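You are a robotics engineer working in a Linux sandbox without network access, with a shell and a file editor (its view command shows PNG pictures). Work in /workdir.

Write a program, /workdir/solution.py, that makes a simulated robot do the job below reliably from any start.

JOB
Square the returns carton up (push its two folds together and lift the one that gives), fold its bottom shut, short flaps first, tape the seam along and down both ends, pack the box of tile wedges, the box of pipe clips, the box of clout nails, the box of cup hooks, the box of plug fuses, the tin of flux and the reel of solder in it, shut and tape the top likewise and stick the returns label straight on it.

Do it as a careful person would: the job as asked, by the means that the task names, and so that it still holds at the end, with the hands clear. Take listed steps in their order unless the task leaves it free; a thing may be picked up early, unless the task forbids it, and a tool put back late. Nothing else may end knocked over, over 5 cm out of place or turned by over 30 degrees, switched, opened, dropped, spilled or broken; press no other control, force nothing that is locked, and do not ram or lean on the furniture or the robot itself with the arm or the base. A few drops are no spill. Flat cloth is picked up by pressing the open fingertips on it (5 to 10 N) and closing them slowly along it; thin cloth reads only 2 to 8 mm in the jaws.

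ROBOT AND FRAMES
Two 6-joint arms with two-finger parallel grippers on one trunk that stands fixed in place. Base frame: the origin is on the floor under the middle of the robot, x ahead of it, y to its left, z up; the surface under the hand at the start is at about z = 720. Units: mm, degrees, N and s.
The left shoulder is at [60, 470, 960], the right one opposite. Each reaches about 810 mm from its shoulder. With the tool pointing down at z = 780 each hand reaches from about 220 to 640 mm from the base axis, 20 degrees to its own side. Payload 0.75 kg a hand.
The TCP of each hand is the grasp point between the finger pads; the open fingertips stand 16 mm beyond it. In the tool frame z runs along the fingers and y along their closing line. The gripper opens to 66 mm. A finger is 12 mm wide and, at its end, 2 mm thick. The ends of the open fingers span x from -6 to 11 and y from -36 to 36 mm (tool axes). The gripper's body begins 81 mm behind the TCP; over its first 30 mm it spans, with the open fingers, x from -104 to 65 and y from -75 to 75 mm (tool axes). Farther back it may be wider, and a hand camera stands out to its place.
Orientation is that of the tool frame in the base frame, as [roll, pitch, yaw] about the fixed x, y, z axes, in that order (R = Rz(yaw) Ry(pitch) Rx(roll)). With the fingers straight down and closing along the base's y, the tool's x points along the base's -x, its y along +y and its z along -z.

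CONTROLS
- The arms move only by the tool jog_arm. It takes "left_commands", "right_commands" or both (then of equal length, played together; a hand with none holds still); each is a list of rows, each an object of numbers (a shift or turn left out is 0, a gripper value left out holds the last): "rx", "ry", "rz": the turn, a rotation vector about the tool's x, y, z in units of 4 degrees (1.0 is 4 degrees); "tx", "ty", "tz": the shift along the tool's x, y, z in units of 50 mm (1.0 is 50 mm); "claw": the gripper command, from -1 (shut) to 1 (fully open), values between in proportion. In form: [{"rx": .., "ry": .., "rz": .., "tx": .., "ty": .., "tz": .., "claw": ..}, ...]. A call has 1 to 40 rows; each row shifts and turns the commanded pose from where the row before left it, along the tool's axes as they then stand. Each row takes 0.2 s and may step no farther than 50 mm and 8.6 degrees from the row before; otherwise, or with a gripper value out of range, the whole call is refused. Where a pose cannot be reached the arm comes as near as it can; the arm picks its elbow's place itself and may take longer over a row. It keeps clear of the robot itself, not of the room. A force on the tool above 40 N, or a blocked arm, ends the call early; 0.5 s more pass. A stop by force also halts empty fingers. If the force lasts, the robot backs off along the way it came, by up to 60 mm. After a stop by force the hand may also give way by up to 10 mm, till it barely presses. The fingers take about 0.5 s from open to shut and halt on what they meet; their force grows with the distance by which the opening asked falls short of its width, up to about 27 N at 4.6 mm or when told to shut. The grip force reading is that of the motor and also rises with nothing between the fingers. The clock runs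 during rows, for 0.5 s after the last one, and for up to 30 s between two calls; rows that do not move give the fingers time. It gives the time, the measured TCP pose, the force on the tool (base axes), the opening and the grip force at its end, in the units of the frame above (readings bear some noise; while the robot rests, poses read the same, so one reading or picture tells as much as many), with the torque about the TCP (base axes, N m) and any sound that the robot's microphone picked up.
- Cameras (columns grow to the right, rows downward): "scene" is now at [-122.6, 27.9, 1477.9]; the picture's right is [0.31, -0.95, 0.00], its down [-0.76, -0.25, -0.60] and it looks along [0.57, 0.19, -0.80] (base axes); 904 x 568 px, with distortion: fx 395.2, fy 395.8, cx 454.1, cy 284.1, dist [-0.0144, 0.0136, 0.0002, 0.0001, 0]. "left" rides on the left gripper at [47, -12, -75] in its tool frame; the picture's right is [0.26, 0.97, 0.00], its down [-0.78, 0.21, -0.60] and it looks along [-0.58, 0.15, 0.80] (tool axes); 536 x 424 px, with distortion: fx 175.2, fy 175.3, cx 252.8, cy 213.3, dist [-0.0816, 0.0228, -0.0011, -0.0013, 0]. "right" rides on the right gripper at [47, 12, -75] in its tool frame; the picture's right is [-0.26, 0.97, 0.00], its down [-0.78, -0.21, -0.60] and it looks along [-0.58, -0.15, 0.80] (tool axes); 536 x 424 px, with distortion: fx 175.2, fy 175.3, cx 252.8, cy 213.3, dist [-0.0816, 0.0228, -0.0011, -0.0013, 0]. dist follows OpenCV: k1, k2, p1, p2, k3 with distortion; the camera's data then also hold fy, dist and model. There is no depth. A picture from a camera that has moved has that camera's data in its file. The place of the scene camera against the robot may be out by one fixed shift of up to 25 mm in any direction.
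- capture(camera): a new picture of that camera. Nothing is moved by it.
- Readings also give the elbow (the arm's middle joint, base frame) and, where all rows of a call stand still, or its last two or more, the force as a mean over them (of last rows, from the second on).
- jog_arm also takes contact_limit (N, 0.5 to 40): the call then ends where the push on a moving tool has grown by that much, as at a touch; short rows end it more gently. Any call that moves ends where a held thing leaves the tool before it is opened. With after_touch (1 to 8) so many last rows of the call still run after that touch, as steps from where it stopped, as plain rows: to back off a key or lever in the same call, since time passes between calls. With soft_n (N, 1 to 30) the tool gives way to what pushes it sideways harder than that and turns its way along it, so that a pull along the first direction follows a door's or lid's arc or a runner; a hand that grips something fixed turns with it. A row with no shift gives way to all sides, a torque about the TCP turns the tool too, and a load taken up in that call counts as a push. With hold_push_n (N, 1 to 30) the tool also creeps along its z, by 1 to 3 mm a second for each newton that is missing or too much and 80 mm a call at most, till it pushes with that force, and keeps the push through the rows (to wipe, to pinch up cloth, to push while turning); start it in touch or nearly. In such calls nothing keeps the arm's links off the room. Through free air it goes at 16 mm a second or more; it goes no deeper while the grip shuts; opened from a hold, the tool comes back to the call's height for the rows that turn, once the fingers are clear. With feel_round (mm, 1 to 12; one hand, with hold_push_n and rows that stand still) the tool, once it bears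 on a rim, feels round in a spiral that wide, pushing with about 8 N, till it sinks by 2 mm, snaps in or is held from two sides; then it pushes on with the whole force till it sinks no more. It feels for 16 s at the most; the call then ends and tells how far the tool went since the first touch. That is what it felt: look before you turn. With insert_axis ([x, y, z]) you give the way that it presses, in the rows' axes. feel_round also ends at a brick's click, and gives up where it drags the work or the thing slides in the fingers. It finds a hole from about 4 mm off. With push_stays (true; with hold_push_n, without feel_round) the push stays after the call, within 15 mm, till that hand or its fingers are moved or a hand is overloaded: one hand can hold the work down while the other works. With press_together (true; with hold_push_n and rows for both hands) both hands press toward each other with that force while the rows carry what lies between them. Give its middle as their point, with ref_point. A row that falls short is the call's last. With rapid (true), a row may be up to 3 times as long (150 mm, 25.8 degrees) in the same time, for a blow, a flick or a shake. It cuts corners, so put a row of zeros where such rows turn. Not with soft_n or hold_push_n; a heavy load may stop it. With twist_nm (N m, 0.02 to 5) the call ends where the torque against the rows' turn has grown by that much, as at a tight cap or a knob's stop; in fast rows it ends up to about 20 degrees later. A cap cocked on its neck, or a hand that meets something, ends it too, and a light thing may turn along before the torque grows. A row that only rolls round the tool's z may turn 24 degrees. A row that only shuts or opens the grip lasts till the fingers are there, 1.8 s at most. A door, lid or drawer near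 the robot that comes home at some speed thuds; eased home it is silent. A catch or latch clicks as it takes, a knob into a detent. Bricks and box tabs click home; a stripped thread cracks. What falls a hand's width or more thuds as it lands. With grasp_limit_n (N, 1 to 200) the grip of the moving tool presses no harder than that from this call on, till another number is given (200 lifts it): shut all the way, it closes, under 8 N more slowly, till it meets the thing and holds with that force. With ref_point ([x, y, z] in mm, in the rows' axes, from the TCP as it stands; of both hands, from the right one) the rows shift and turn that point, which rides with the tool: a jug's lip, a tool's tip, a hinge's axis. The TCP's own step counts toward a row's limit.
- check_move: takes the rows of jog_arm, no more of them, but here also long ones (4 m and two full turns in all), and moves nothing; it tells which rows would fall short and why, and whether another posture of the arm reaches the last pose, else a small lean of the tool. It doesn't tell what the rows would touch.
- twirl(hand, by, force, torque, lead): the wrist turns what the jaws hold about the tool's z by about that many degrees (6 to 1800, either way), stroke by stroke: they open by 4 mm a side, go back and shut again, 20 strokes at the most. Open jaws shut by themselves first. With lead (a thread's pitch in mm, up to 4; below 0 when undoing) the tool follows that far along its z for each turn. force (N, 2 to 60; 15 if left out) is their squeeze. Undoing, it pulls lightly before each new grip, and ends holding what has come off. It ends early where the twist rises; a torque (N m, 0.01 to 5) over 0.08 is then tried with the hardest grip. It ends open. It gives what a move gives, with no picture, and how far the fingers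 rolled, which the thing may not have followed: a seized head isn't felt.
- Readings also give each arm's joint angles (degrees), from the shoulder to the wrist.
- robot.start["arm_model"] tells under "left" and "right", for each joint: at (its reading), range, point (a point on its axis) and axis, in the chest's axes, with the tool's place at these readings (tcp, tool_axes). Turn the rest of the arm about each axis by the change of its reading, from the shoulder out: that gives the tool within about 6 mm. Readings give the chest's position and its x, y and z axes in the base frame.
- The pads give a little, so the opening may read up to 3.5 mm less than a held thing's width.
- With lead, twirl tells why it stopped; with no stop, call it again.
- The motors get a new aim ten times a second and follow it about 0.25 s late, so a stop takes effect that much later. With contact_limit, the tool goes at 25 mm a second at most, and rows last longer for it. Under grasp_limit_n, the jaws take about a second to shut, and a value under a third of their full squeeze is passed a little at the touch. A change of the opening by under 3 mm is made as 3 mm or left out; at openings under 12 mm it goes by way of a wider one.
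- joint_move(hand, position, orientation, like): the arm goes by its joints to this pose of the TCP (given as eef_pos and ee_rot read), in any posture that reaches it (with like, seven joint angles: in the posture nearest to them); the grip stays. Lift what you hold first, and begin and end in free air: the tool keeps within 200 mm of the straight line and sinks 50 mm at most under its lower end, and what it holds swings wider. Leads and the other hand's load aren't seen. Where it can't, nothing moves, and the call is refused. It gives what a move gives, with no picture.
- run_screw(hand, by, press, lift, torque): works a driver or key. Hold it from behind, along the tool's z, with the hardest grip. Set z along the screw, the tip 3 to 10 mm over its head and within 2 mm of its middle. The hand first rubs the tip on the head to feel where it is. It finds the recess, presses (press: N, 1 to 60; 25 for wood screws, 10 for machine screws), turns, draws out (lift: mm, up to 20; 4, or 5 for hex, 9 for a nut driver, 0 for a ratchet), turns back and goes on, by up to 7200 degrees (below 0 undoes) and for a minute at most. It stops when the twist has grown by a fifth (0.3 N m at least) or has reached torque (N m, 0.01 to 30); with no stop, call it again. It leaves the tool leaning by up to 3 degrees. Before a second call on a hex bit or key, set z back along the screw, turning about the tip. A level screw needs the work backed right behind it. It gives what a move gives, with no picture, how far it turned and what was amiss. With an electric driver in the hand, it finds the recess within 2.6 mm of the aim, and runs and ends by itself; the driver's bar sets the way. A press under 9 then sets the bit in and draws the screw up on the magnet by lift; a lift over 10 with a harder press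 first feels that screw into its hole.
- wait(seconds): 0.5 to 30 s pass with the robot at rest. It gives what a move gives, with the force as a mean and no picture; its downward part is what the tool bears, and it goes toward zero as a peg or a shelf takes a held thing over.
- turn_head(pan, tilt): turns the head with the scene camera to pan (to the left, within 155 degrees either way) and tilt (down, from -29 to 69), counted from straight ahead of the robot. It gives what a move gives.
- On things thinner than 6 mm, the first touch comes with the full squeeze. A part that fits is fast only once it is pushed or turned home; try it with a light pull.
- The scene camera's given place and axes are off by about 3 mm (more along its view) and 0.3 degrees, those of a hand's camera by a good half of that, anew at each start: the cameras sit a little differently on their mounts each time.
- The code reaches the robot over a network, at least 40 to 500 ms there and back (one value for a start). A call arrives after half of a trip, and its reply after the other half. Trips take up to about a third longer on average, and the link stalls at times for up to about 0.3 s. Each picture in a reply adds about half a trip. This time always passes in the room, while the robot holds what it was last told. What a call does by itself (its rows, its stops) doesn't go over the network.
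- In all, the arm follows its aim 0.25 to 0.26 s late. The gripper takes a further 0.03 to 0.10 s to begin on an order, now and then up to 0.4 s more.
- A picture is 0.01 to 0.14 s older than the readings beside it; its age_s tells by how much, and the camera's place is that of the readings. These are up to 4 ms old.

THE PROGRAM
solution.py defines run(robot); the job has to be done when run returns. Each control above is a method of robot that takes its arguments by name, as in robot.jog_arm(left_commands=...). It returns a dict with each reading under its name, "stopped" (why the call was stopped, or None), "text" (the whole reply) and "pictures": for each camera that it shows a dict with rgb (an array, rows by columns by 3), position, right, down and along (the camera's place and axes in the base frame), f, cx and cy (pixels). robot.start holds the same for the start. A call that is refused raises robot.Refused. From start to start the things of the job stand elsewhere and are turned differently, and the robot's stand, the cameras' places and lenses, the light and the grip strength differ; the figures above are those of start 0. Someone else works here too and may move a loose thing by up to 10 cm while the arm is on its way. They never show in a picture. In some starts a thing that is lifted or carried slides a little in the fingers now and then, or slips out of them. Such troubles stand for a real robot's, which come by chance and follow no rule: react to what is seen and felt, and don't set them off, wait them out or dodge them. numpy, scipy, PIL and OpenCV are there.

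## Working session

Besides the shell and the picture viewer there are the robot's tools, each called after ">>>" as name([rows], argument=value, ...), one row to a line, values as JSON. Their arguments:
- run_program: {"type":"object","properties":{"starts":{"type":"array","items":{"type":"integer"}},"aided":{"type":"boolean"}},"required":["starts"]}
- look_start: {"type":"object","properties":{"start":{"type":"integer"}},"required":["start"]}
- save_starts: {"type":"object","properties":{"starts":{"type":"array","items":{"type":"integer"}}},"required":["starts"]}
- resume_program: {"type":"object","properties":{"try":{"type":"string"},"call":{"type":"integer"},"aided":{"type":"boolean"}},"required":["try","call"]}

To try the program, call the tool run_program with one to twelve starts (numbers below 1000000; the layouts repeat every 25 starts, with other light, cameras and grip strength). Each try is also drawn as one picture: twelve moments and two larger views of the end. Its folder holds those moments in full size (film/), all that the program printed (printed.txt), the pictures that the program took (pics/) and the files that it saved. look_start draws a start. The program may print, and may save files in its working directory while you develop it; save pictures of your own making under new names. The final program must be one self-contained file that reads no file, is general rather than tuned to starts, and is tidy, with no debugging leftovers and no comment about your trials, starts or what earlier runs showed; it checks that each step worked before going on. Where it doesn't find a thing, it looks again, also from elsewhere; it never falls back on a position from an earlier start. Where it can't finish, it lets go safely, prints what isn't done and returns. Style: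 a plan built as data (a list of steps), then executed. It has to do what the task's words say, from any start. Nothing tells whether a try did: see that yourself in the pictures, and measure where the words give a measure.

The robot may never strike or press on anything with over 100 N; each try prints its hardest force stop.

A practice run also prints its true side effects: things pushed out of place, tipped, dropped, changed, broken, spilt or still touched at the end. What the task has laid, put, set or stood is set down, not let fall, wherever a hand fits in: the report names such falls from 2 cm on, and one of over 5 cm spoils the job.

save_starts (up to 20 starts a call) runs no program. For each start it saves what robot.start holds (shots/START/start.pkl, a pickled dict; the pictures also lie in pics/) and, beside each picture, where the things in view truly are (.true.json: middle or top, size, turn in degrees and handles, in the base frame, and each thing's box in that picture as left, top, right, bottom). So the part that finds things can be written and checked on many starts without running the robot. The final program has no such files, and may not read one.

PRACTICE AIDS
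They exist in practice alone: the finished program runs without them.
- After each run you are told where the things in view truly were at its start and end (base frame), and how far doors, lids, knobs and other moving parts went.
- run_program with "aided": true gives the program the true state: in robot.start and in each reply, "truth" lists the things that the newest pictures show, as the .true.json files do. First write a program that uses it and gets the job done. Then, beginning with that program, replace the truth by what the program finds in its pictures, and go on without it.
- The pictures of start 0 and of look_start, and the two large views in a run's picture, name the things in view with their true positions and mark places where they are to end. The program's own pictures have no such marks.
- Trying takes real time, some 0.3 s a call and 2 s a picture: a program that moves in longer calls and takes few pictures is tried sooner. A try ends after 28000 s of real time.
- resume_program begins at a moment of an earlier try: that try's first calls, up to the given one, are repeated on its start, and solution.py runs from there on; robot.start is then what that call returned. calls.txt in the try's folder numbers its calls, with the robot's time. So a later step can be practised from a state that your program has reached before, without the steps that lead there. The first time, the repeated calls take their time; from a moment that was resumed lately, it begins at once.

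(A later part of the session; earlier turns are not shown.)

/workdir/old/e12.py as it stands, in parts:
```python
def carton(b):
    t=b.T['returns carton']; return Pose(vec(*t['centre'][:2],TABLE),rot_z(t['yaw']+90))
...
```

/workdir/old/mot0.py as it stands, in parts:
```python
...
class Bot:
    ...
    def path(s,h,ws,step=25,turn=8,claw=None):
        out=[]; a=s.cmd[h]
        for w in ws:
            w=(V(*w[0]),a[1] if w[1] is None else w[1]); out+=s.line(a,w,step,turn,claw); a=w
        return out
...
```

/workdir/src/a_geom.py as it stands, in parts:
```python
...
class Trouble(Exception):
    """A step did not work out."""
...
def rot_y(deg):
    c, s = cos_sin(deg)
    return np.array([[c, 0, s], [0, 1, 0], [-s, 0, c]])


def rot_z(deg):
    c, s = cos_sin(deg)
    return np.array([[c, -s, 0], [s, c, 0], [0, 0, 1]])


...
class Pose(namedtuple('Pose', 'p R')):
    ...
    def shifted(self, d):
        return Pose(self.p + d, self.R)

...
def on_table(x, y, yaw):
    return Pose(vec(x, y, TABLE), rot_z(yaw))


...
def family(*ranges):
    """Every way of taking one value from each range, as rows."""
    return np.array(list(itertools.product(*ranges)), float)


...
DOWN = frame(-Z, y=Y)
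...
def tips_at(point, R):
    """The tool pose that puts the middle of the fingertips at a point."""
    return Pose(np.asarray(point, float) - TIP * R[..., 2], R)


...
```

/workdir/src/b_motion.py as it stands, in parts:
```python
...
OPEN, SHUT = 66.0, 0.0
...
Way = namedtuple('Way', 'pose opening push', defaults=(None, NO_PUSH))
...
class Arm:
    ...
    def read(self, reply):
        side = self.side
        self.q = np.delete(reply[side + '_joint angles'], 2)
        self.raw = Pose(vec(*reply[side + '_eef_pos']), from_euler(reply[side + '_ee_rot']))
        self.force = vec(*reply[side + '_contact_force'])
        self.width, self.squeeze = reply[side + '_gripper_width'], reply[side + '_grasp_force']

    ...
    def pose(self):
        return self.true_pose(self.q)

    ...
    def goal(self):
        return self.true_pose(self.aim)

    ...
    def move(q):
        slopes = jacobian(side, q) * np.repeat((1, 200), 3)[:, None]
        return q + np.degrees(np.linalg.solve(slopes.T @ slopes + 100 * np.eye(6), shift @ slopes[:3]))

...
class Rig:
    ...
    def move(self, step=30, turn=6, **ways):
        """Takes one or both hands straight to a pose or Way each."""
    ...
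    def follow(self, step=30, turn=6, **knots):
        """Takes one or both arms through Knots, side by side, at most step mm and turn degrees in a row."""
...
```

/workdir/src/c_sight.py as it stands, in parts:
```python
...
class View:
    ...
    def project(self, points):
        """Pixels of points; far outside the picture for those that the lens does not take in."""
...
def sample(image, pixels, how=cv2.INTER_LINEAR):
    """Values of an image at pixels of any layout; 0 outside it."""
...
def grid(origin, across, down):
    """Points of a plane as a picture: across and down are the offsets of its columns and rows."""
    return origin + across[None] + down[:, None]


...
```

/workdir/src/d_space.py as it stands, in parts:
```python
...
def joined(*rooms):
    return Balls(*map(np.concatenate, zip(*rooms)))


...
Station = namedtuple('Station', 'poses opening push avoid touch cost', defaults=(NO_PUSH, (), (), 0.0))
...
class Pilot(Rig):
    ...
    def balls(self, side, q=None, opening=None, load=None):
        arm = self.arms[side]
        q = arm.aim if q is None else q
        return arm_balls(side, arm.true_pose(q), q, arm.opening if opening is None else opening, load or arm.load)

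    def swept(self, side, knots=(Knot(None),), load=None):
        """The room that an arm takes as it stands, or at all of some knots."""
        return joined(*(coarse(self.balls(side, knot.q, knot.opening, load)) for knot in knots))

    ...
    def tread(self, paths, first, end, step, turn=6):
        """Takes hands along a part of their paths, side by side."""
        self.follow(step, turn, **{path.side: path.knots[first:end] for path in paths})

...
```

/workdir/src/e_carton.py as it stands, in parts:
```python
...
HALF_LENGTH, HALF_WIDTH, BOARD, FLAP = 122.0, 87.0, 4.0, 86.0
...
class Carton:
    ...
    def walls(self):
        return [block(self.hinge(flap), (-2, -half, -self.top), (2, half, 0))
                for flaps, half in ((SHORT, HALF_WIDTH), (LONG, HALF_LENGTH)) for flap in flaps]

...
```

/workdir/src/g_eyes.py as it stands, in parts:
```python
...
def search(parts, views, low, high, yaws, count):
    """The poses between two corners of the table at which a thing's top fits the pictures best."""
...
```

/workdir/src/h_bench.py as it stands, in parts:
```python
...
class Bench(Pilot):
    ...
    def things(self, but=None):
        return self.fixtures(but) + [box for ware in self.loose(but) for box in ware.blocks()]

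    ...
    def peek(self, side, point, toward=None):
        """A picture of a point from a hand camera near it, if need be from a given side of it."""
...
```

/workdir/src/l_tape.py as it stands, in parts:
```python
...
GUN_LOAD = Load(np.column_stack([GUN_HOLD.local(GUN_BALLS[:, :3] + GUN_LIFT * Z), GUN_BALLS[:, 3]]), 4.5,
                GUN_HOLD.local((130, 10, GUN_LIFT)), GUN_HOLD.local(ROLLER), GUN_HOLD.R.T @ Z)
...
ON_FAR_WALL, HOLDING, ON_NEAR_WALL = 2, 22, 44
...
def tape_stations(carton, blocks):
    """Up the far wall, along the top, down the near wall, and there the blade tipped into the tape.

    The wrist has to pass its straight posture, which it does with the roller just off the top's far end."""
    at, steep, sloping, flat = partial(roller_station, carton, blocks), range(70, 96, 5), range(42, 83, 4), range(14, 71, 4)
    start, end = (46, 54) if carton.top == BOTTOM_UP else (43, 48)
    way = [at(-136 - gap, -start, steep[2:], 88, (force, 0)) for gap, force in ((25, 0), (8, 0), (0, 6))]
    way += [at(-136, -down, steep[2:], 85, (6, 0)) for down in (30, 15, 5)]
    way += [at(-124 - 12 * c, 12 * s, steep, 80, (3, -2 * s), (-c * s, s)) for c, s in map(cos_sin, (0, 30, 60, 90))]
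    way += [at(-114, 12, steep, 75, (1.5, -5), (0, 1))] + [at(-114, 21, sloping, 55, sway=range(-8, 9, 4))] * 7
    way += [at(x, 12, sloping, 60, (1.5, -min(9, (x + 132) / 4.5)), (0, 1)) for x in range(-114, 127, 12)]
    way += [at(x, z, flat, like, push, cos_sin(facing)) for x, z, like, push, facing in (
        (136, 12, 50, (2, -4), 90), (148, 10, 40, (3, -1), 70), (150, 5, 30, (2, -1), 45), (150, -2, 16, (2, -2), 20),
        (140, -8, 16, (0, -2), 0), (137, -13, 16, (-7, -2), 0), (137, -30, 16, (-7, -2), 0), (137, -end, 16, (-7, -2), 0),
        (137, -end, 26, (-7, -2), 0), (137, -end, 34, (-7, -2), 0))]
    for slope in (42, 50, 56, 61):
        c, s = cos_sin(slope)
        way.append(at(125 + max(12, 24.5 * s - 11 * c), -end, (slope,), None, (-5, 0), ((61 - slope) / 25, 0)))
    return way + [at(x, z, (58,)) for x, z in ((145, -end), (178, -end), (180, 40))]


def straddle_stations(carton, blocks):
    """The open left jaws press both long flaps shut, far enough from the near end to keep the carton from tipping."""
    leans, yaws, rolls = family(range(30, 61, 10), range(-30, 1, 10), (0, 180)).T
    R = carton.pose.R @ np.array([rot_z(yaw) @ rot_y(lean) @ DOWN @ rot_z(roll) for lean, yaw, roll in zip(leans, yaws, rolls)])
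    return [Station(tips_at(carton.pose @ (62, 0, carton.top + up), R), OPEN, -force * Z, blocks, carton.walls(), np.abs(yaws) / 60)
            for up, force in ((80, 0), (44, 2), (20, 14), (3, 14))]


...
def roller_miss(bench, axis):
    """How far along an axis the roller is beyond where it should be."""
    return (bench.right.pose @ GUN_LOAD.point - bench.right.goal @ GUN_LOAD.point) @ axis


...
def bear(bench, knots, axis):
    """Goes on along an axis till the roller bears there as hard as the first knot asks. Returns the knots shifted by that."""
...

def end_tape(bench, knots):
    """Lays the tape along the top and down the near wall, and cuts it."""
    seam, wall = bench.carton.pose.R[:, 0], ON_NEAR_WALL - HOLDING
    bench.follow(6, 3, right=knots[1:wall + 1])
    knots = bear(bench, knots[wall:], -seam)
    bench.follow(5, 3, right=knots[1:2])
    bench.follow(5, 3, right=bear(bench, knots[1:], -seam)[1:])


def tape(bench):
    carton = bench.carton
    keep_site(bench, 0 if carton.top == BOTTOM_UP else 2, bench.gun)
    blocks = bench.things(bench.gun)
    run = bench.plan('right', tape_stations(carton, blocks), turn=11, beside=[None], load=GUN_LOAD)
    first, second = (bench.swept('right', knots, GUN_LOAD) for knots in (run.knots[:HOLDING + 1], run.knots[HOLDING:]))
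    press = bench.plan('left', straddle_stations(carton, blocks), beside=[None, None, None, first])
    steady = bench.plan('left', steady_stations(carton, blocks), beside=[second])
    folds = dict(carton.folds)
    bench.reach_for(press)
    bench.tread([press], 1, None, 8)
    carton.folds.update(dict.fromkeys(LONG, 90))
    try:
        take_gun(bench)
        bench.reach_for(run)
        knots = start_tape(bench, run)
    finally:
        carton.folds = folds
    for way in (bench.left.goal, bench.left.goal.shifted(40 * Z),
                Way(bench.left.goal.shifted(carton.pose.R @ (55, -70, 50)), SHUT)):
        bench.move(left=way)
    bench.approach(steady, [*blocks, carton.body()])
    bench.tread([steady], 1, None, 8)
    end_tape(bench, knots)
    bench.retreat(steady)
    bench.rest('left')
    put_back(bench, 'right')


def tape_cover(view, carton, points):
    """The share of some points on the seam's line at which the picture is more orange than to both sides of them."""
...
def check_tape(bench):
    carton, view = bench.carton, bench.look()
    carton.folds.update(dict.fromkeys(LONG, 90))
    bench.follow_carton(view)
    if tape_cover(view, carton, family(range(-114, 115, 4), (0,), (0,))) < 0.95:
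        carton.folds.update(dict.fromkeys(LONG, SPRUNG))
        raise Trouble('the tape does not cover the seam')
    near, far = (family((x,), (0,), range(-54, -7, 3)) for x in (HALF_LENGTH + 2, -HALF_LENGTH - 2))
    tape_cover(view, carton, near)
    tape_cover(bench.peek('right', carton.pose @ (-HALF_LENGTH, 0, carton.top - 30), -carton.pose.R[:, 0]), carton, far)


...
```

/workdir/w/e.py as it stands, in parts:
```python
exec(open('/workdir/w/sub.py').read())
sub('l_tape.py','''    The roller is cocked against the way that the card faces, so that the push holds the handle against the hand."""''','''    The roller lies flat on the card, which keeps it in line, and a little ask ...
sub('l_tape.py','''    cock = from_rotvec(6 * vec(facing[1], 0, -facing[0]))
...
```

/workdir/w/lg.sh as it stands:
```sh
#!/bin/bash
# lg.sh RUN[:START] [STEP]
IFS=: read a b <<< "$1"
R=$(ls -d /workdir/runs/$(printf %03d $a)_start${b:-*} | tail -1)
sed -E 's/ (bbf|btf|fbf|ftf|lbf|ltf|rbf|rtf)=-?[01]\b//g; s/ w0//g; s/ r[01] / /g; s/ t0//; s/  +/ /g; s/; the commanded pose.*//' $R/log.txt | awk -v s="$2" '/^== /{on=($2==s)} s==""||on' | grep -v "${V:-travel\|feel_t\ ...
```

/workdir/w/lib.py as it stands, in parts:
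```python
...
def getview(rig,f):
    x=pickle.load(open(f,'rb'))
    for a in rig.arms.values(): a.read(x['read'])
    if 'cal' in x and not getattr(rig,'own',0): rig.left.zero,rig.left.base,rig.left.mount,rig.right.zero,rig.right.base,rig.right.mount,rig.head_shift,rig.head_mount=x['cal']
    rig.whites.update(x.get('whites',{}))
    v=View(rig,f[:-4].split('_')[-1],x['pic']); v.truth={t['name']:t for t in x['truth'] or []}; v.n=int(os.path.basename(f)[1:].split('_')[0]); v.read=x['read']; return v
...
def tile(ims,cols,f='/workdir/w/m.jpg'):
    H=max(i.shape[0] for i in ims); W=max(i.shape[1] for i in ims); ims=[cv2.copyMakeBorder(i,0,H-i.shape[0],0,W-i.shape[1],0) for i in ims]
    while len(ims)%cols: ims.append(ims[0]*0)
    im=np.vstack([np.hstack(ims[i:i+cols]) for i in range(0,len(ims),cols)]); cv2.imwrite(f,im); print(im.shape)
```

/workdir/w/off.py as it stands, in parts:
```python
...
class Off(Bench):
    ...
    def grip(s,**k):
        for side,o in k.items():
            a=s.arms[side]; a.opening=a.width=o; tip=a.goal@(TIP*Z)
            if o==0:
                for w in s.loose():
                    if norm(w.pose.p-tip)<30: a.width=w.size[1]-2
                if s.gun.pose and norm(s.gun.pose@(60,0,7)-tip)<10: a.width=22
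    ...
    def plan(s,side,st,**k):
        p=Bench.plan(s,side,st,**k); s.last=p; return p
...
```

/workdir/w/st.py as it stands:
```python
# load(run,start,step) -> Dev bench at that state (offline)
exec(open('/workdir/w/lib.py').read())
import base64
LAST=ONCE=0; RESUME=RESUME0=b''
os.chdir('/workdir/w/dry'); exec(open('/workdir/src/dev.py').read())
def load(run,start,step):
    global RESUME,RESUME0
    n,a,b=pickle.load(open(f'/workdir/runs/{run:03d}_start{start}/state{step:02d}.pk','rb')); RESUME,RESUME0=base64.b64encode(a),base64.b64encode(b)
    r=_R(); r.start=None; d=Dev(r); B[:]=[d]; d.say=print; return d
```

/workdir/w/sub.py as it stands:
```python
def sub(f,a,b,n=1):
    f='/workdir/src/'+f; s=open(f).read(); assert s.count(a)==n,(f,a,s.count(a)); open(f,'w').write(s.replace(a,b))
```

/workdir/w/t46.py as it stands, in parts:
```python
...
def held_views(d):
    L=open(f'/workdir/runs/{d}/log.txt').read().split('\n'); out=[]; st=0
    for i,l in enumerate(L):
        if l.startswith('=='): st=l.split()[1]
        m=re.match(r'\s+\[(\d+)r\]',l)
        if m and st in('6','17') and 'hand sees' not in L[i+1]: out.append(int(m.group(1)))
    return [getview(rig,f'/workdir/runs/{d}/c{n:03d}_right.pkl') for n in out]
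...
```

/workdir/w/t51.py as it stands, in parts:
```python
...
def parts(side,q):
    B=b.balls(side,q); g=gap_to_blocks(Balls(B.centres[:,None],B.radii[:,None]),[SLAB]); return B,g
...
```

View /workdir/w/m.jpg

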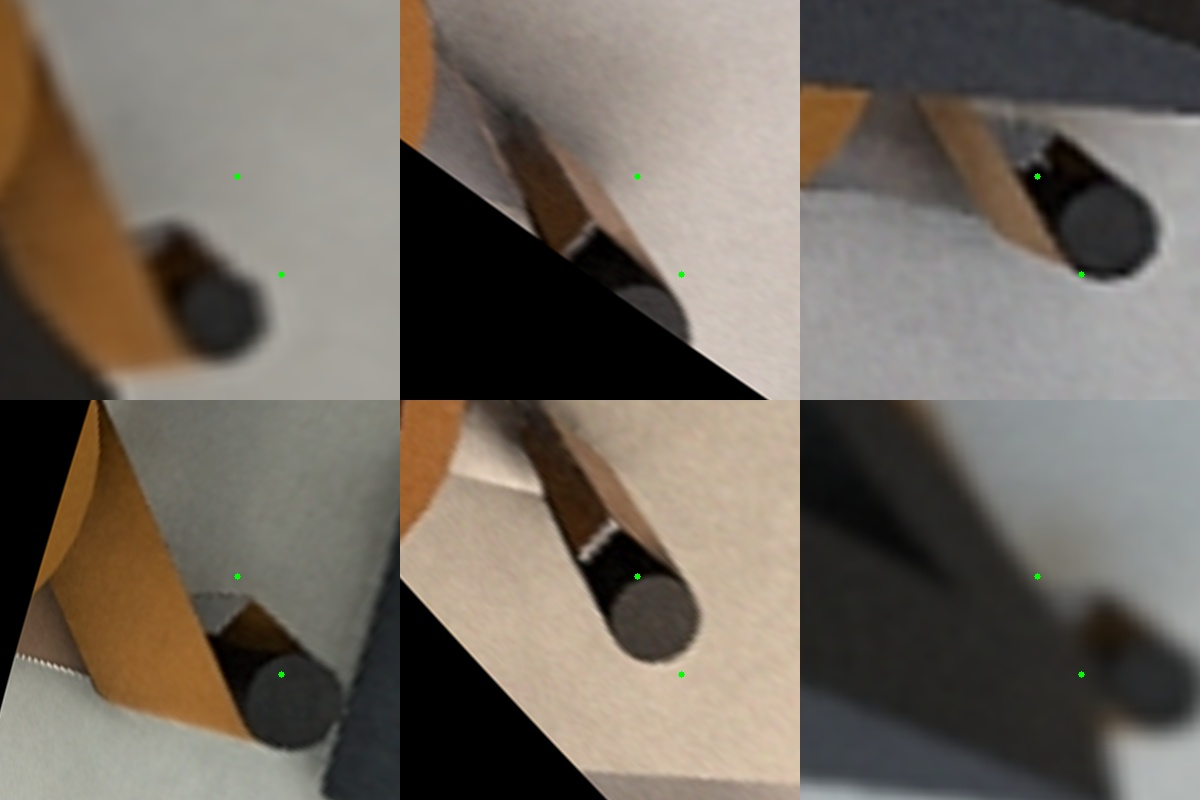

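```bash
cd /workdir; cat > w/ed.py <<'Q'
exec(open('/workdir/w/sub.py').read())
sub('l_tape.py','''        (140, -8, 16, (0, -2), 0), (137, -13, 16, (-7, -2), 0), (137, -30, 16, (-7, -2), 0), (137, -end, 16, (-7, -2), 0),
        (137, -end, 26, (-7, -2), 0), (137, -end, 34, (-7, -2), 0))]''','''        (141, -12, 16, (0, -3), 0), (137, -16, 16, (-7, -3), 0), (137, -32, 16, (-7, -3), 0), (137, -end, 16, (-7, -3), 0),
        (137, -end, 26, (-7, -2), 0), (137, -end, 34, (-7, -2), 0))]''')
sub('l_tape.py','''def end_tape(bench, knots):
    """Lays the tape along the top and down the near wall, and cuts it."""
    seam, wall = bench.carton.pose.R[:, 0], ON_NEAR_WALL - HOLDING
    bench.follow(6, 3, right=knots[1:wall + 1])
    knots = bear(bench, knots[wall:], -seam)
    bench.follow(5, 3, right=knots[1:2])
    bench.follow(5, 3, right=bear(bench, knots[1:], -seam)[1:])
''','''def roll_down(bench, knot):
    """Runs the roller down a wall to a knot. Where it sticks, it is urged on harder."""
    for force in (0, 3, 6, 9):
        bench.follow(5, 3, right=[knot._replace(push=knot.push - force * Z)])
        if roller_miss(bench, Z) < 6:
            return


def end_tape(bench, knots):
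    """Lays the tape along the top and down the near wall, and cuts it."""
    seam, wall = bench.carton.pose.R[:, 0], ON_NEAR_WALL - HOLDING
    bench.follow(6, 3, right=knots[1:wall + 1])
    knots = knots[wall:]
    for _ in range(2):
        knots = bear(bench, knots, -seam)[1:]
        roll_down(bench, knots[0])
    bench.follow(5, 3, right=knots[1:])
''')
sub('l_tape.py','''    return [Station(tips_at(carton.pose @ (62, 0, carton.top + up), R), OPEN, -force * Z, blocks, carton.walls(), np.abs(yaws) / 60)
            for up, force in ((80, 0), (44, 2), (20, 14), (3, 14))]
''','''    way = [(62, 0, up, force) for up, force in ((80, 0), (44, 2), (20, 14), (3, 14), (3, 0))]
    way += [(72, -15, 12, 0), (95, -50, 26, 0), (117, -80, 50, 0)]
    return [Station(tips_at(carton.pose @ (x, y, carton.top + up), R), OPEN, -force * Z, blocks, carton.walls(), np.abs(yaws) / 60)
            for x, y, up, force in way]
''')
sub('l_tape.py','''    """The open left jaws press both long flaps shut, far enough from the near end to keep the carton from tipping."""''',
'''    """The open left jaws press both long flaps shut, far enough from the near end to keep the carton from tipping.

    They leave sideways, from under the right hand."""''')
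sub('l_tape.py','''    first, second = (bench.swept('right', knots, GUN_LOAD) for knots in (run.knots[:HOLDING + 1], run.knots[HOLDING:]))
    press = bench.plan('left', straddle_stations(carton, blocks), beside=[None, None, None, first])
''','''    first, holding, second = (bench.swept('right', run.knots[a:b], GUN_LOAD)
                              for a, b in ((0, HOLDING + 1), (HOLDING, HOLDING + 1), (HOLDING, None)))
    press = bench.plan('left', straddle_stations(carton, blocks), beside=[None, None, None, first, holding])
''')
sub('l_tape.py','''    bench.tread([press], 1, None, 8)''','''    bench.tread([press], 1, 4, 8)''')
sub('l_tape.py','''    for way in (bench.left.goal, bench.left.goal.shifted(40 * Z),
                Way(bench.left.goal.shifted(carton.pose.R @ (55, -70, 50)), SHUT)):
        bench.move(left=way)
''','''    bench.tread([press], 4, None, 12)
    bench.grip(left=SHUT)
''')
Q
python3 w/ed.py; cat > w/t80.py <<'Q'
exec(open('/workdir/w/st.py').read())
for st,step in ((140,17),(140,6),(141,17),(137,17),(144,17),(143,6)):
    b=load(104,st,step); carton=b.carton; blocks=b.things(b.gun)
    run = b.plan('right', tape_stations(carton, blocks), turn=11, beside=[None], load=GUN_LOAD)
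    first, holding, second = (b.swept('right', run.knots[a:c], GUN_LOAD) for a, c in ((0, HOLDING + 1), (HOLDING, HOLDING + 1), (HOLDING, None)))
    press = b.plan('left', straddle_stations(carton, blocks), beside=[None, None, None, first,holding])
    R=b.balls('right',run.knots[HOLDING].q,0,GUN_LOAD); o=[]
    for k in press.knots[3:]:
        Lb=b.balls('left',k.q,66); o.append(round(float((distance.cdist(Lb.centres,R.centres)-Lb.radii[:,None]-R.radii).min())))
    print(st,step,'pick',family(range(30, 61, 10), range(-30, 1, 10), (0, 180))[press.picks[0]],'room %.0f'%press.room,o)
Q
python3 w/t80.py; cat w/t73.py
```

```text
140 17 pick [ 30.   0. 180.] room 11 [11, 11, 16, 40, 61]
140 6 pick [60.  0.  0.] room 22 [77, 77, 83, 101, 118]
141 17 pick [ 30.   0. 180.] room 11 [11, 11, 16, 40, 61]
137 17 pick [ 30.   0. 180.] room 11 [11, 11, 16, 40, 61]
144 17 pick [ 30.   0. 180.] room 11 [11, 11, 16, 40, 61]
143 6 pick [60.  0.  0.] room 22 [77, 77, 83, 101, 118]
# t73.py RUN STEP starts.. : rectified top + near wall at every tape check of a step
exec(open('/workdir/w/st.py').read())
import re
run,step=int(sys.argv[1]),int(sys.argv[2]); ims=[]
for s in sys.argv[3:]:
    s,_,cnt=s.partition(':')
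    d=f'/workdir/runs/{run:03d}_start{s}'
    b=load(run,int(s),step)
    txt=open(d+'/log.txt').read().split(f'== {step} ')[1].split('\n== ')[0]
    ms=re.findall(r'\[(\d+)s\][^\n]*\n(?: +carton [^\n]*\n)*? +carton \S+ -> (\S+) [^\n]*\n +cover (\S+)',txt)
    for n,p,cv in ms[:int(cnt or 9)]:
        v=getview(b,f'{d}/c{int(n):03d}_scene.pkl'); c=b.carton; c.pose=on_table(*map(float,p.split(',')))
        ys=np.linspace(-75,75,150)[:,None]
        top=sample(v.rgb,v.project(grid(c.pose@(0,0,c.top),ys*c.pose.R[:,1],np.linspace(-135,124,259)[:,None]*c.pose.R[:,0])),cv2.INTER_CUBIC)
        wall=sample(v.rgb,v.project(grid(c.pose@(124,0,c.top),ys*c.pose.R[:,1],-np.linspace(0,85,85)[:,None]*Z)),cv2.INTER_CUBIC)
        im=np.vstack([top,wall])[:,:,::-1]; im=np.clip(im.astype(float)*170/np.median(im),0,255).astype(np.uint8).copy(); cv2.putText(im,s+' '+cv,(3,14),0,0.5,(255,0,0),1); ims.append(im)
tile(ims,8)
```

```bash
cd /workdir; cat > w/t83.py <<'Q'
exec(open('/workdir/w/st.py').read())
for st,step in ((140,17),):
    b=load(104,st,step); carton=b.carton; blocks=b.things(b.gun)
    run = b.plan('right', tape_stations(carton, blocks), turn=11, beside=[None], load=GUN_LOAD)
    Rs=[b.balls('right',run.knots[k].q,0,GUN_LOAD) for k in range(10,HOLDING+1)]; R=joined(*Rs)
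    for x in (62,75):
      for lean,yaw,roll in family((20,30,40,50,60),(0,-15,-30,-45),(0,180)):
        Rr=carton.pose.R@rot_z(yaw)@rot_y(lean)@DOWN@rot_z(roll)
        try: p=b.plan('left',[Station(tips_at((carton.pose@(x,0,carton.top+up))[None],Rr[None]),OPEN,-f*Z,blocks,carton.walls()) for up,f in((80,0),(44,2),(3,14))],beside=[None])
        except OutOfReach: continue
        Lb=b.balls('left',p.knots[-1].q,66)
        print(x,lean,yaw,roll,'cost %.2f room %.0f gap %.0f'%(p.cost,p.room,(distance.cdist(Lb.centres,R.centres)-Lb.radii[:,None]-R.radii).min()),p.knots[-1].q.round())
Q
python3 w/t83.py
```

```text
62 20.0 0.0 0.0 cost 2.49 room 61 gap 8 [  63.   41.   72.  -14.   51. -140.]
62 20.0 0.0 180.0 cost 1.79 room 75 gap -6 [ 63.  41.  72. -14.  51.  40.]
62 20.0 -15.0 0.0 cost 2.56 room 73 gap 21 [  61.   39.   75.   -8.   46. -159.]
62 20.0 -15.0 180.0 cost 1.61 room 73 gap -6 [61. 39. 75. -8. 46. 21.]
62 20.0 -30.0 180.0 cost 1.43 room 71 gap -5 [59. 38. 77.  0. 44. -1.]
62 20.0 -45.0 0.0 cost 2.52 room 100 gap 34 [ 57.  39.  76.   8.  45. 157.]
62 20.0 -45.0 180.0 cost 1.60 room 68 gap -6 [ 57.  39.  76.   8.  45. -23.]
62 30.0 0.0 0.0 cost 2.51 room 39 gap 37 [  65.   37.   82.  -28.   39. -126.]
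62 30.0 0.0 180.0 cost 1.94 room 65 gap 11 [ 65.  37.  82. -28.  39.  54.]
62 30.0 -15.0 0.0 cost 2.57 room 54 gap 48 [  62.   35.   86.  -19.   31. -148.]
62 30.0 -15.0 180.0 cost 1.72 room 61 gap 14 [ 62.  35.  86. -19.  31.  32.]
62 30.0 -30.0 180.0 cost 1.43 room 56 gap 15 [59. 34. 88. -2. 27.  1.]
62 30.0 -45.0 0.0 cost 2.51 room 60 gap 48 [ 56.  34.  87.  17.  29. 149.]
62 30.0 -45.0 180.0 cost 1.67 room 51 gap 11 [ 56.  34.  87.  17.  29. -31.]
62 40.0 0.0 0.0 cost 2.58 room 19 gap 54 [  68.   36.   90.  -50.   32. -104.]
62 40.0 0.0 180.0 cost 2.22 room 55 gap 18 [ 68.  36.  90. -50.  32.  76.]
62 40.0 -15.0 0.0 cost 2.74 room 36 gap 59 [  64.   33.   95.  -46.   19. -121.]
62 40.0 -15.0 180.0 cost 2.09 room 49 gap 22 [ 64.  33.  95. -46.  19.  59.]
62 40.0 -30.0 180.0 cost 1.58 room 41 gap 27 [ 59.  32.  98. -10.  10.   9.]
62 40.0 -45.0 0.0 cost 2.68 room 44 gap 64 [ 55.  32.  97.  43.  15. 123.]
62 40.0 -45.0 180.0 cost 2.01 room 33 gap 33 [ 55.  32.  97.  43.  15. -57.]
62 50.0 0.0 0.0 cost 3.49 room 2 gap 63 [ 70.  36.  96. -77.  32. -76.]
62 50.0 0.0 180.0 cost 2.58 room 46 gap 26 [ 70.  36.  96. -77.  32. 104.]
62 50.0 -15.0 0.0 cost 3.03 room 25 gap 71 [ 65.  33. 102. -97.  18. -69.]
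62 50.0 -15.0 180.0 cost 2.85 room 40 gap 35 [ 65.  33. 102. -97.  18. 111.]
62 50.0 -45.0 0.0 cost 3.25 room 31 gap 81 [ 54.  32. 104. 110.  13.  55.]
62 50.0 -45.0 180.0 cost 3.10 room 15 gap 53 [  54.   32.  104.  110.   13. -125.]
62 60.0 0.0 0.0 cost 3.61 room 1 gap 77 [ 72.  38. 100. -99.  38. -53.]
62 60.0 0.0 180.0 cost 2.84 room 34 gap 46 [ 72.  38. 100. -99.  38. 127.]
62 60.0 -15.0 0.0 cost 2.76 room 24 gap 86 [  66.   35.  107. -129.   28.  -37.]
62 60.0 -15.0 180.0 cost 2.82 room 31 gap 55 [ 66.  35. 107.  51. -30. -37.]
62 60.0 -30.0 0.0 cost 3.11 room 30 gap 95 [  60.   33.  110. -171.   23.   -9.]
62 60.0 -30.0 180.0 cost 1.85 room 18 gap 64 [ 60.  33. 110.   9. -25.  -9.]
62 60.0 -45.0 0.0 cost 2.68 room 20 gap 90 [ 53.  34. 109. 144.  26.  21.]
75 20.0 0.0 0.0 cost 2.46 room 53 gap 18 [  64.   39.   76.  -14.   49. -138.]
75 20.0 0.0 180.0 cost 1.78 room 79 gap 2 [ 64.  39.  76. -14.  49.  42.]
75 20.0 -15.0 0.0 cost 2.53 room 64 gap 29 [  62.   37.   79.   -8.   44. -158.]
75 20.0 -15.0 180.0 cost 1.60 room 77 gap 2 [62. 37. 79. -8. 44. 22.]
75 20.0 -30.0 180.0 cost 1.40 room 73 gap 3 [60. 36. 80. -0. 42.  0.]
75 20.0 -45.0 0.0 cost 2.50 room 93 gap 46 [ 57.  37.  80.   8.  43. 158.]
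75 20.0 -45.0 180.0 cost 1.57 room 68 gap 2 [ 57.  37.  80.   8.  43. -22.]
75 30.0 0.0 0.0 cost 2.49 room 29 gap 46 [  66.   35.   85.  -29.   38. -123.]
75 30.0 0.0 180.0 cost 1.94 room 63 gap 17 [ 66.  35.  85. -29.  38.  57.]
75 30.0 -15.0 0.0 cost 2.56 room 44 gap 53 [  63.   33.   90.  -20.   30. -146.]
75 30.0 -15.0 180.0 cost 1.73 room 67 gap 16 [ 63.  33.  90. -20.  30.  34.]
75 30.0 -30.0 180.0 cost 1.42 room 60 gap 16 [60. 32. 91. -3. 25.  3.]
75 30.0 -45.0 0.0 cost 2.50 room 65 gap 58 [ 56.  33.  91.  17.  27. 149.]
75 30.0 -45.0 180.0 cost 1.65 room 52 gap 16 [ 56.  33.  91.  17.  27. -31.]
75 40.0 0.0 0.0 cost 2.63 room 9 gap 56 [  69.   34.   93.  -52.   32. -101.]
75 40.0 0.0 180.0 cost 2.23 room 48 gap 18 [ 69.  34.  93. -52.  32.  79.]
75 40.0 -15.0 0.0 cost 2.74 room 26 gap 61 [  65.   31.   98.  -49.   19. -116.]
75 40.0 -15.0 180.0 cost 2.13 room 58 gap 22 [ 65.  31.  98. -49.  19.  64.]
75 40.0 -30.0 180.0 cost 1.65 room 48 gap 27 [ 60.  30. 101. -15.   9.  15.]
75 40.0 -45.0 0.0 cost 2.72 room 52 gap 73 [ 55.  30. 100.  45.  14. 121.]
75 40.0 -45.0 180.0 cost 2.05 room 35 gap 33 [ 55.  30. 100.  45.  14. -59.]
75 50.0 0.0 180.0 cost 2.59 room 40 gap 32 [ 71.  35.  98. -79.  32. 107.]
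75 50.0 -15.0 0.0 cost 2.99 room 13 gap 76 [  66.   31.  105. -100.   19.  -66.]
75 50.0 -15.0 180.0 cost 2.86 room 46 gap 41 [  66.   31.  105. -100.   19.  114.]
75 50.0 -45.0 0.0 cost 3.32 room 39 gap 90 [ 54.  31. 107. 117.  13.  48.]
75 50.0 -45.0 180.0 cost 3.21 room 20 gap 54 [  54.   31.  107.  117.   13. -132.]
75 60.0 0.0 180.0 cost 2.83 room 29 gap 52 [  73.   37.  102. -100.   39.  128.]
75 60.0 -15.0 0.0 cost 2.72 room 12 gap 92 [  68.   33.  110. -129.   30.  -36.]
75 60.0 -15.0 180.0 cost 2.78 room 33 gap 61 [ 68.  33. 110.  51. -31. -36.]
75 60.0 -30.0 0.0 cost 2.94 room 32 gap 100 [  61.   32.  113. -169.   25.  -10.]
75 60.0 -30.0 180.0 cost 1.87 room 29 gap 68 [ 61.  32. 113.  11. -26. -10.]
75 60.0 -45.0 0.0 cost 2.63 room 29 gap 101 [ 53.  33. 112. 147.  27.  18.]
75 60.0 -45.0 180.0 cost 2.40 room 10 gap 75 [ 53.  33. 112. -33. -29.  18.]
```

```bash
cd /workdir; cat > w/ed.py <<'Q'
exec(open('/workdir/w/sub.py').read())
sub('l_tape.py',"straddle_stations(carton, blocks), beside=[None, None, None, first, holding])","straddle_stations(carton, blocks), want=35, beside=[None, None, None, first, holding])")
sub('l_tape.py','''    near, far = (family((x,), (0,), range(-54, -7, 3)) for x in (HALF_LENGTH + 2, -HALF_LENGTH - 2))
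    tape_cover(view, carton, near)
    tape_cover(bench.peek('right', carton.pose @ (-HALF_LENGTH, 0, carton.top - 30), -carton.pose.R[:, 0]), carton, far)
''','''    behind = bench.peek('right', carton.pose @ (-HALF_LENGTH, 0, carton.top - 30), -carton.pose.R[:, 0])
    for end, picture, x in (('near', view, HALF_LENGTH + 2), ('far', behind, -HALF_LENGTH - 2)):
        if tape_cover(picture, carton, family((x,), (0,), range(-38, -11, 2))) < 0.8:
            raise Trouble(f'the tape does not run down the {end} end')
''')
Q
python3 w/ed.py; sed -i 's/straddle_stations(carton, blocks), beside/straddle_stations(carton, blocks), want=35, beside/' w/t80.py; python3 w/t80.py
cat > w/t84.py <<'Q'
# t84.py RUN STEP starts.. : rectified near and far wall at every tape check, with covers
exec(open('/workdir/w/st.py').read())
import re
run=int(sys.argv[1]); ims=[]
for s in sys.argv[3:]:
  for step in eval(sys.argv[2]+','):
    d=f'/workdir/runs/{run:03d}_start{s}'
    if not os.path.exists(f'{d}/state{step:02d}.pk'): continue
    b=load(run,int(s),step); b.say=lambda *a:None
    txt=open(d+'/log.txt').read().split(f'== {step} ')[1].split('\n== ')[0]
    for m in re.finditer(r'\[(\d+)s\][^\n]*\n(?: +carton [^\n]*\n)*? +carton \S+ -> (\S+) [^\n]*\n +cover (1.00|0.9[5-9])',txt):
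        n,p,cv=m.groups(); r=re.search(r'\[(\d+)r\]',txt[m.end():])
        c=b.carton; c.pose=on_table(*map(float,p.split(','))); ys=np.linspace(-75,75,150)[:,None]; parts=[]
        for name,x in ((f'c{int(n):03d}_scene',124),(f'c{int(r.group(1)):03d}_right',-124)):
            v=getview(b,f'{d}/{name}.pkl')
            im=sample(v.rgb,v.project(grid(c.pose@(x,0,c.top),ys*c.pose.R[:,1],-np.linspace(-15,75,90)[:,None]*Z)),cv2.INTER_CUBIC)[:,:,::-1]
            im=np.clip(im.astype(float)*130/np.median(im),0,255).astype(np.uint8).copy()
            cv2.putText(im,'%s/%d %.2f'%(s,step,tape_cover(v,c,family((x,), (0,), range(-38, -11, 2)))),(3,11),0,0.4,(255,255,0),1); parts.append(im)
            for z in (12,38): im[15+z,:12]=255
        ims.append(np.vstack(parts))
tile(ims,8)
Q
python3 w/t84.py 104 6,17 137 140 146 141 142 143 147 144 135
```

```text
140 17 pick [30.  0.  0.] room 24 [37, 37, 46, 65, 76]
140 6 pick [60.  0.  0.] room 22 [77, 77, 83, 101, 118]
141 17 pick [30.  0.  0.] room 24 [37, 37, 46, 65, 76]
137 17 pick [30.  0.  0.] room 24 [37, 37, 46, 65, 76]
144 17 pick [30.  0.  0.] room 24 [37, 37, 46, 65, 76]
143 6 pick [60.  0.  0.] room 22 [77, 77, 83, 101, 118]
(360, 1200, 3)
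```

View /workdir/w/m.jpg

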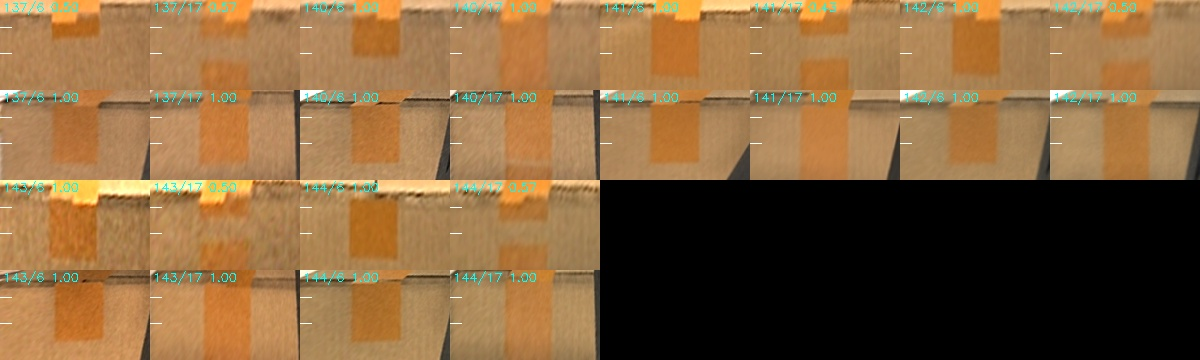

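```bash
cd /workdir; W=150 w/lg.sh 104:143 6 | grep -v "^ carton \|start_tape R" | head -70; cat runs/104_start143/printed.txt | cut -c1-200
```

```text
== 6 tape the bottom n=140 t=491 cpu=64
 [141s] C 417,12,856 y161 t90 bbf=53 bw=92 lbf=89
144 tape L 314,-43,920 e -2,0,0 F 1,-1,17 w66
 hand sees tape gun q0.50 390,-396,6 -> 387,-396,6 err 5,2,1
 hand sees tape gun q0.42 387,-396,6 -> 408,-392,5 err 26,6,0
151 take_gun R 435,-387,740 e -2,3,0 F -2,0,2 w50
153 take_gun R 462,-389,812 e 1,1,2 F 2,1,-4 w22
 [154s] bbf=90 bw=92 fbf=90 lbf=90 rbf=92 rw=88
 TROUBLE stopped in row 4 (right hand): the held thing left the tool
!! tape the bottom: stopped in row 4 (right hand): the held thing left the tool
 [162s] C 417,13,856 y162 t90 bbf=53 bw=92 lbf=89
 find tape gun 1 False 
 find tape gun 2 415,-319,-18 q0.28 err 7,2,2
168 tape L 318,-43,923 e -2,0,-1 F -2,0,21 w65
 hand sees tape gun q0.63 415,-319,-18 -> 412,-317,-19 err 4,4,1
 find tape gun 1 False 
 hand sees tape gun q-0.24 412,-317,-19 -> 529,-172,9 err 121,149,29
!! tape the bottom: the tape gun is not where it was
 [177s] C 417,10,856 y161 t90 bbf=53 btf=2 bw=92 lbf=89
 find tape gun 1 False 
 find tape gun 2 415,-317,-18 q0.21 err 7,4,2
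183 tape L 317,-45,919 e 0,1,-1 F 0,1,18 w66
 hand sees tape gun q0.66 415,-317,-18 -> 413,-317,-19 err 5,4,1
 find tape gun 1 False 
 hand sees tape gun q0.50 413,-317,-19 -> 329,-255,25 err -79,66,45
!! tape the bottom: the tape gun is not where it was
 [192s] C 417,11,856 y162 t90 bbf=53 bw=92 lbf=89
 find tape gun 1 False 
 find tape gun 2 417,-319,-18 q0.23 err 9,2,2
198 tape L 318,-44,920 e 1,0,0 F -1,0,18 w66
 hand sees tape gun q0.62 417,-319,-18 -> 412,-318,-19 err 4,3,1
 hand sees tape gun q0.15 412,-318,-19 -> 427,-322,-19 err 19,-1,1
204 take_gun R 458,-334,739 e -3,1,-1 F -2,-2,2 w50
206 take_gun R 483,-336,808 e -2,0,-2 F 2,-1,-7 w22
 [207s] C 417,11,856 y162 t90 bbf=90 bw=92 fbf=90 lbf=90 rbf=92 rw=88
 [209s] bbf=90 bw=92 fbf=90 lbf=90 rbf=92 rw=88
 [210s] bbf=90 bw=92 fbf=90 lbf=90 rbf=92 rw=88
 PROBE first+1 true -154,3,-47 model -159,-1,-45 goal -161,0,-46 | handle 2,1,2 rot 0,-1,-1 | carton -2,3 F 4,4,-4 w21.8
 [214s] bbf=90 bw=92 fbf=90 lbf=90 rbf=92 rw=88
 PROBE top true -76,13,14 model -62,2,5 goal -66,-1,12 | handle 4,-4,-3 rot 1,-4,5 | carton -2,3 F -2,-4,2 w22.2
215 tape L 318,-45,920 e 1,0,0 F 0,-1,7 w66
216 tape L 317,-46,961 e 0,-1,1 F 1,-1,-2 w66
217 tape L 287,39,970 e 0,0,0 F 1,-4,-1
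219 tape L 432,0,927 e 0,-2,4 F 0,-1,22
221 end_tape R 109,51,987 e -3,1,2 F -7,2,0 w22 heard:snap heard:rip
 [222s] C 417,10,856 y162 t90 bbf=90 fbf=90 lbf=90 lw=88 rbf=92
 PROBE wall true 141,9,-13 model 139,-3,-10 goal 137,-1,-13 | handle 4,2,-3 rot 1,-5,-1 | carton -2,4 F 7,0,0 w21.8
223 end_tape R 112,51,969 e 0,1,1 F -4,2,-1 w22 heard:rip
 [224s] C 417,10,856 y162 t90 bbf=90 fbf=90 lbf=90 lw=88 rbf=92
 PROBE wall true 142,15,-35 model 136,-2,-27 goal 137,-1,-30 | handle 4,4,-4 rot 1,-6,-3 | carton -2,4 F 5,-1,-1 w21.8
226 end_tape R 155,18,1123 e 1,0,0 F 0,1,-6 w22 heard:snap
227 tape L 434,2,986 e 2,1,1 F 0,-1,-2
230 put_back R 441,-391,742 e 1,0,2 F 1,0,-2 w22
231 put_back R 439,-392,740 e -1,-1,0 F 1,0,-3 w22
233 put_back R 430,-392,817 e -2,0,0 F 3,1,-3 w50
 [235s] C 417,10,856 y162 t90 bbf=90 bw=92 lbf=90
 cover 0.17
!! tape the bottom: the tape does not cover the seam
 [236s] C 417,10,856 y162 t90 bbf=90 bw=92 lbf=90
239 tape L 319,-44,919 e 1,1,-1 F 0,-2,17 w66
 hand sees tape gun q0.46 395,-389,1 -> 392,-392,3 err 4,2,2
 hand sees tape gun q0.39 392,-392,3 -> 408,-390,2 err 20,4,1
246 take_gun R 441,-390,743 e -2,0,3 F -2,-1,2 w50
248 take_gun R 465,-389,810 e -1,1,1 F 2,2,-4 w22
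 [249s] bbf=90 bw=92 fbf=90 lbf=90 rbf=92 rw=88
 [252s] bbf=90 bw=92 fbf=90 lbf=90 rbf=92 rw=88
 [253s] bbf=90 bw=92 fbf=90 lbf=90 rbf=92 rw=88
 PROBE first-16 true -160,-15,-47 model -159,1,-43 goal -161,0,-46 | handle 5,1,-2 rot 0,2,0 | carton -1,4 F 5,4,-5 w21.8
 [257s] bbf=90 bw=92 fbf=90 lbf=90 rbf=92 rw=88
 PROBE top true -74,3,12 model -68,20,13 goal -66,16,12 | handle 4,-1,-4 rot 0,2,2 | carton -1,4 F -3,-4,4 w21.8
tape the bottom: stopped in row 4 (right hand): the held thing left the tool; the commanded pose is now the measured one
tape the bottom: the tape gun is not where it was
tape the bottom: the tape gun is not where it was
tape the bottom: the tape does not cover the seam
done
```

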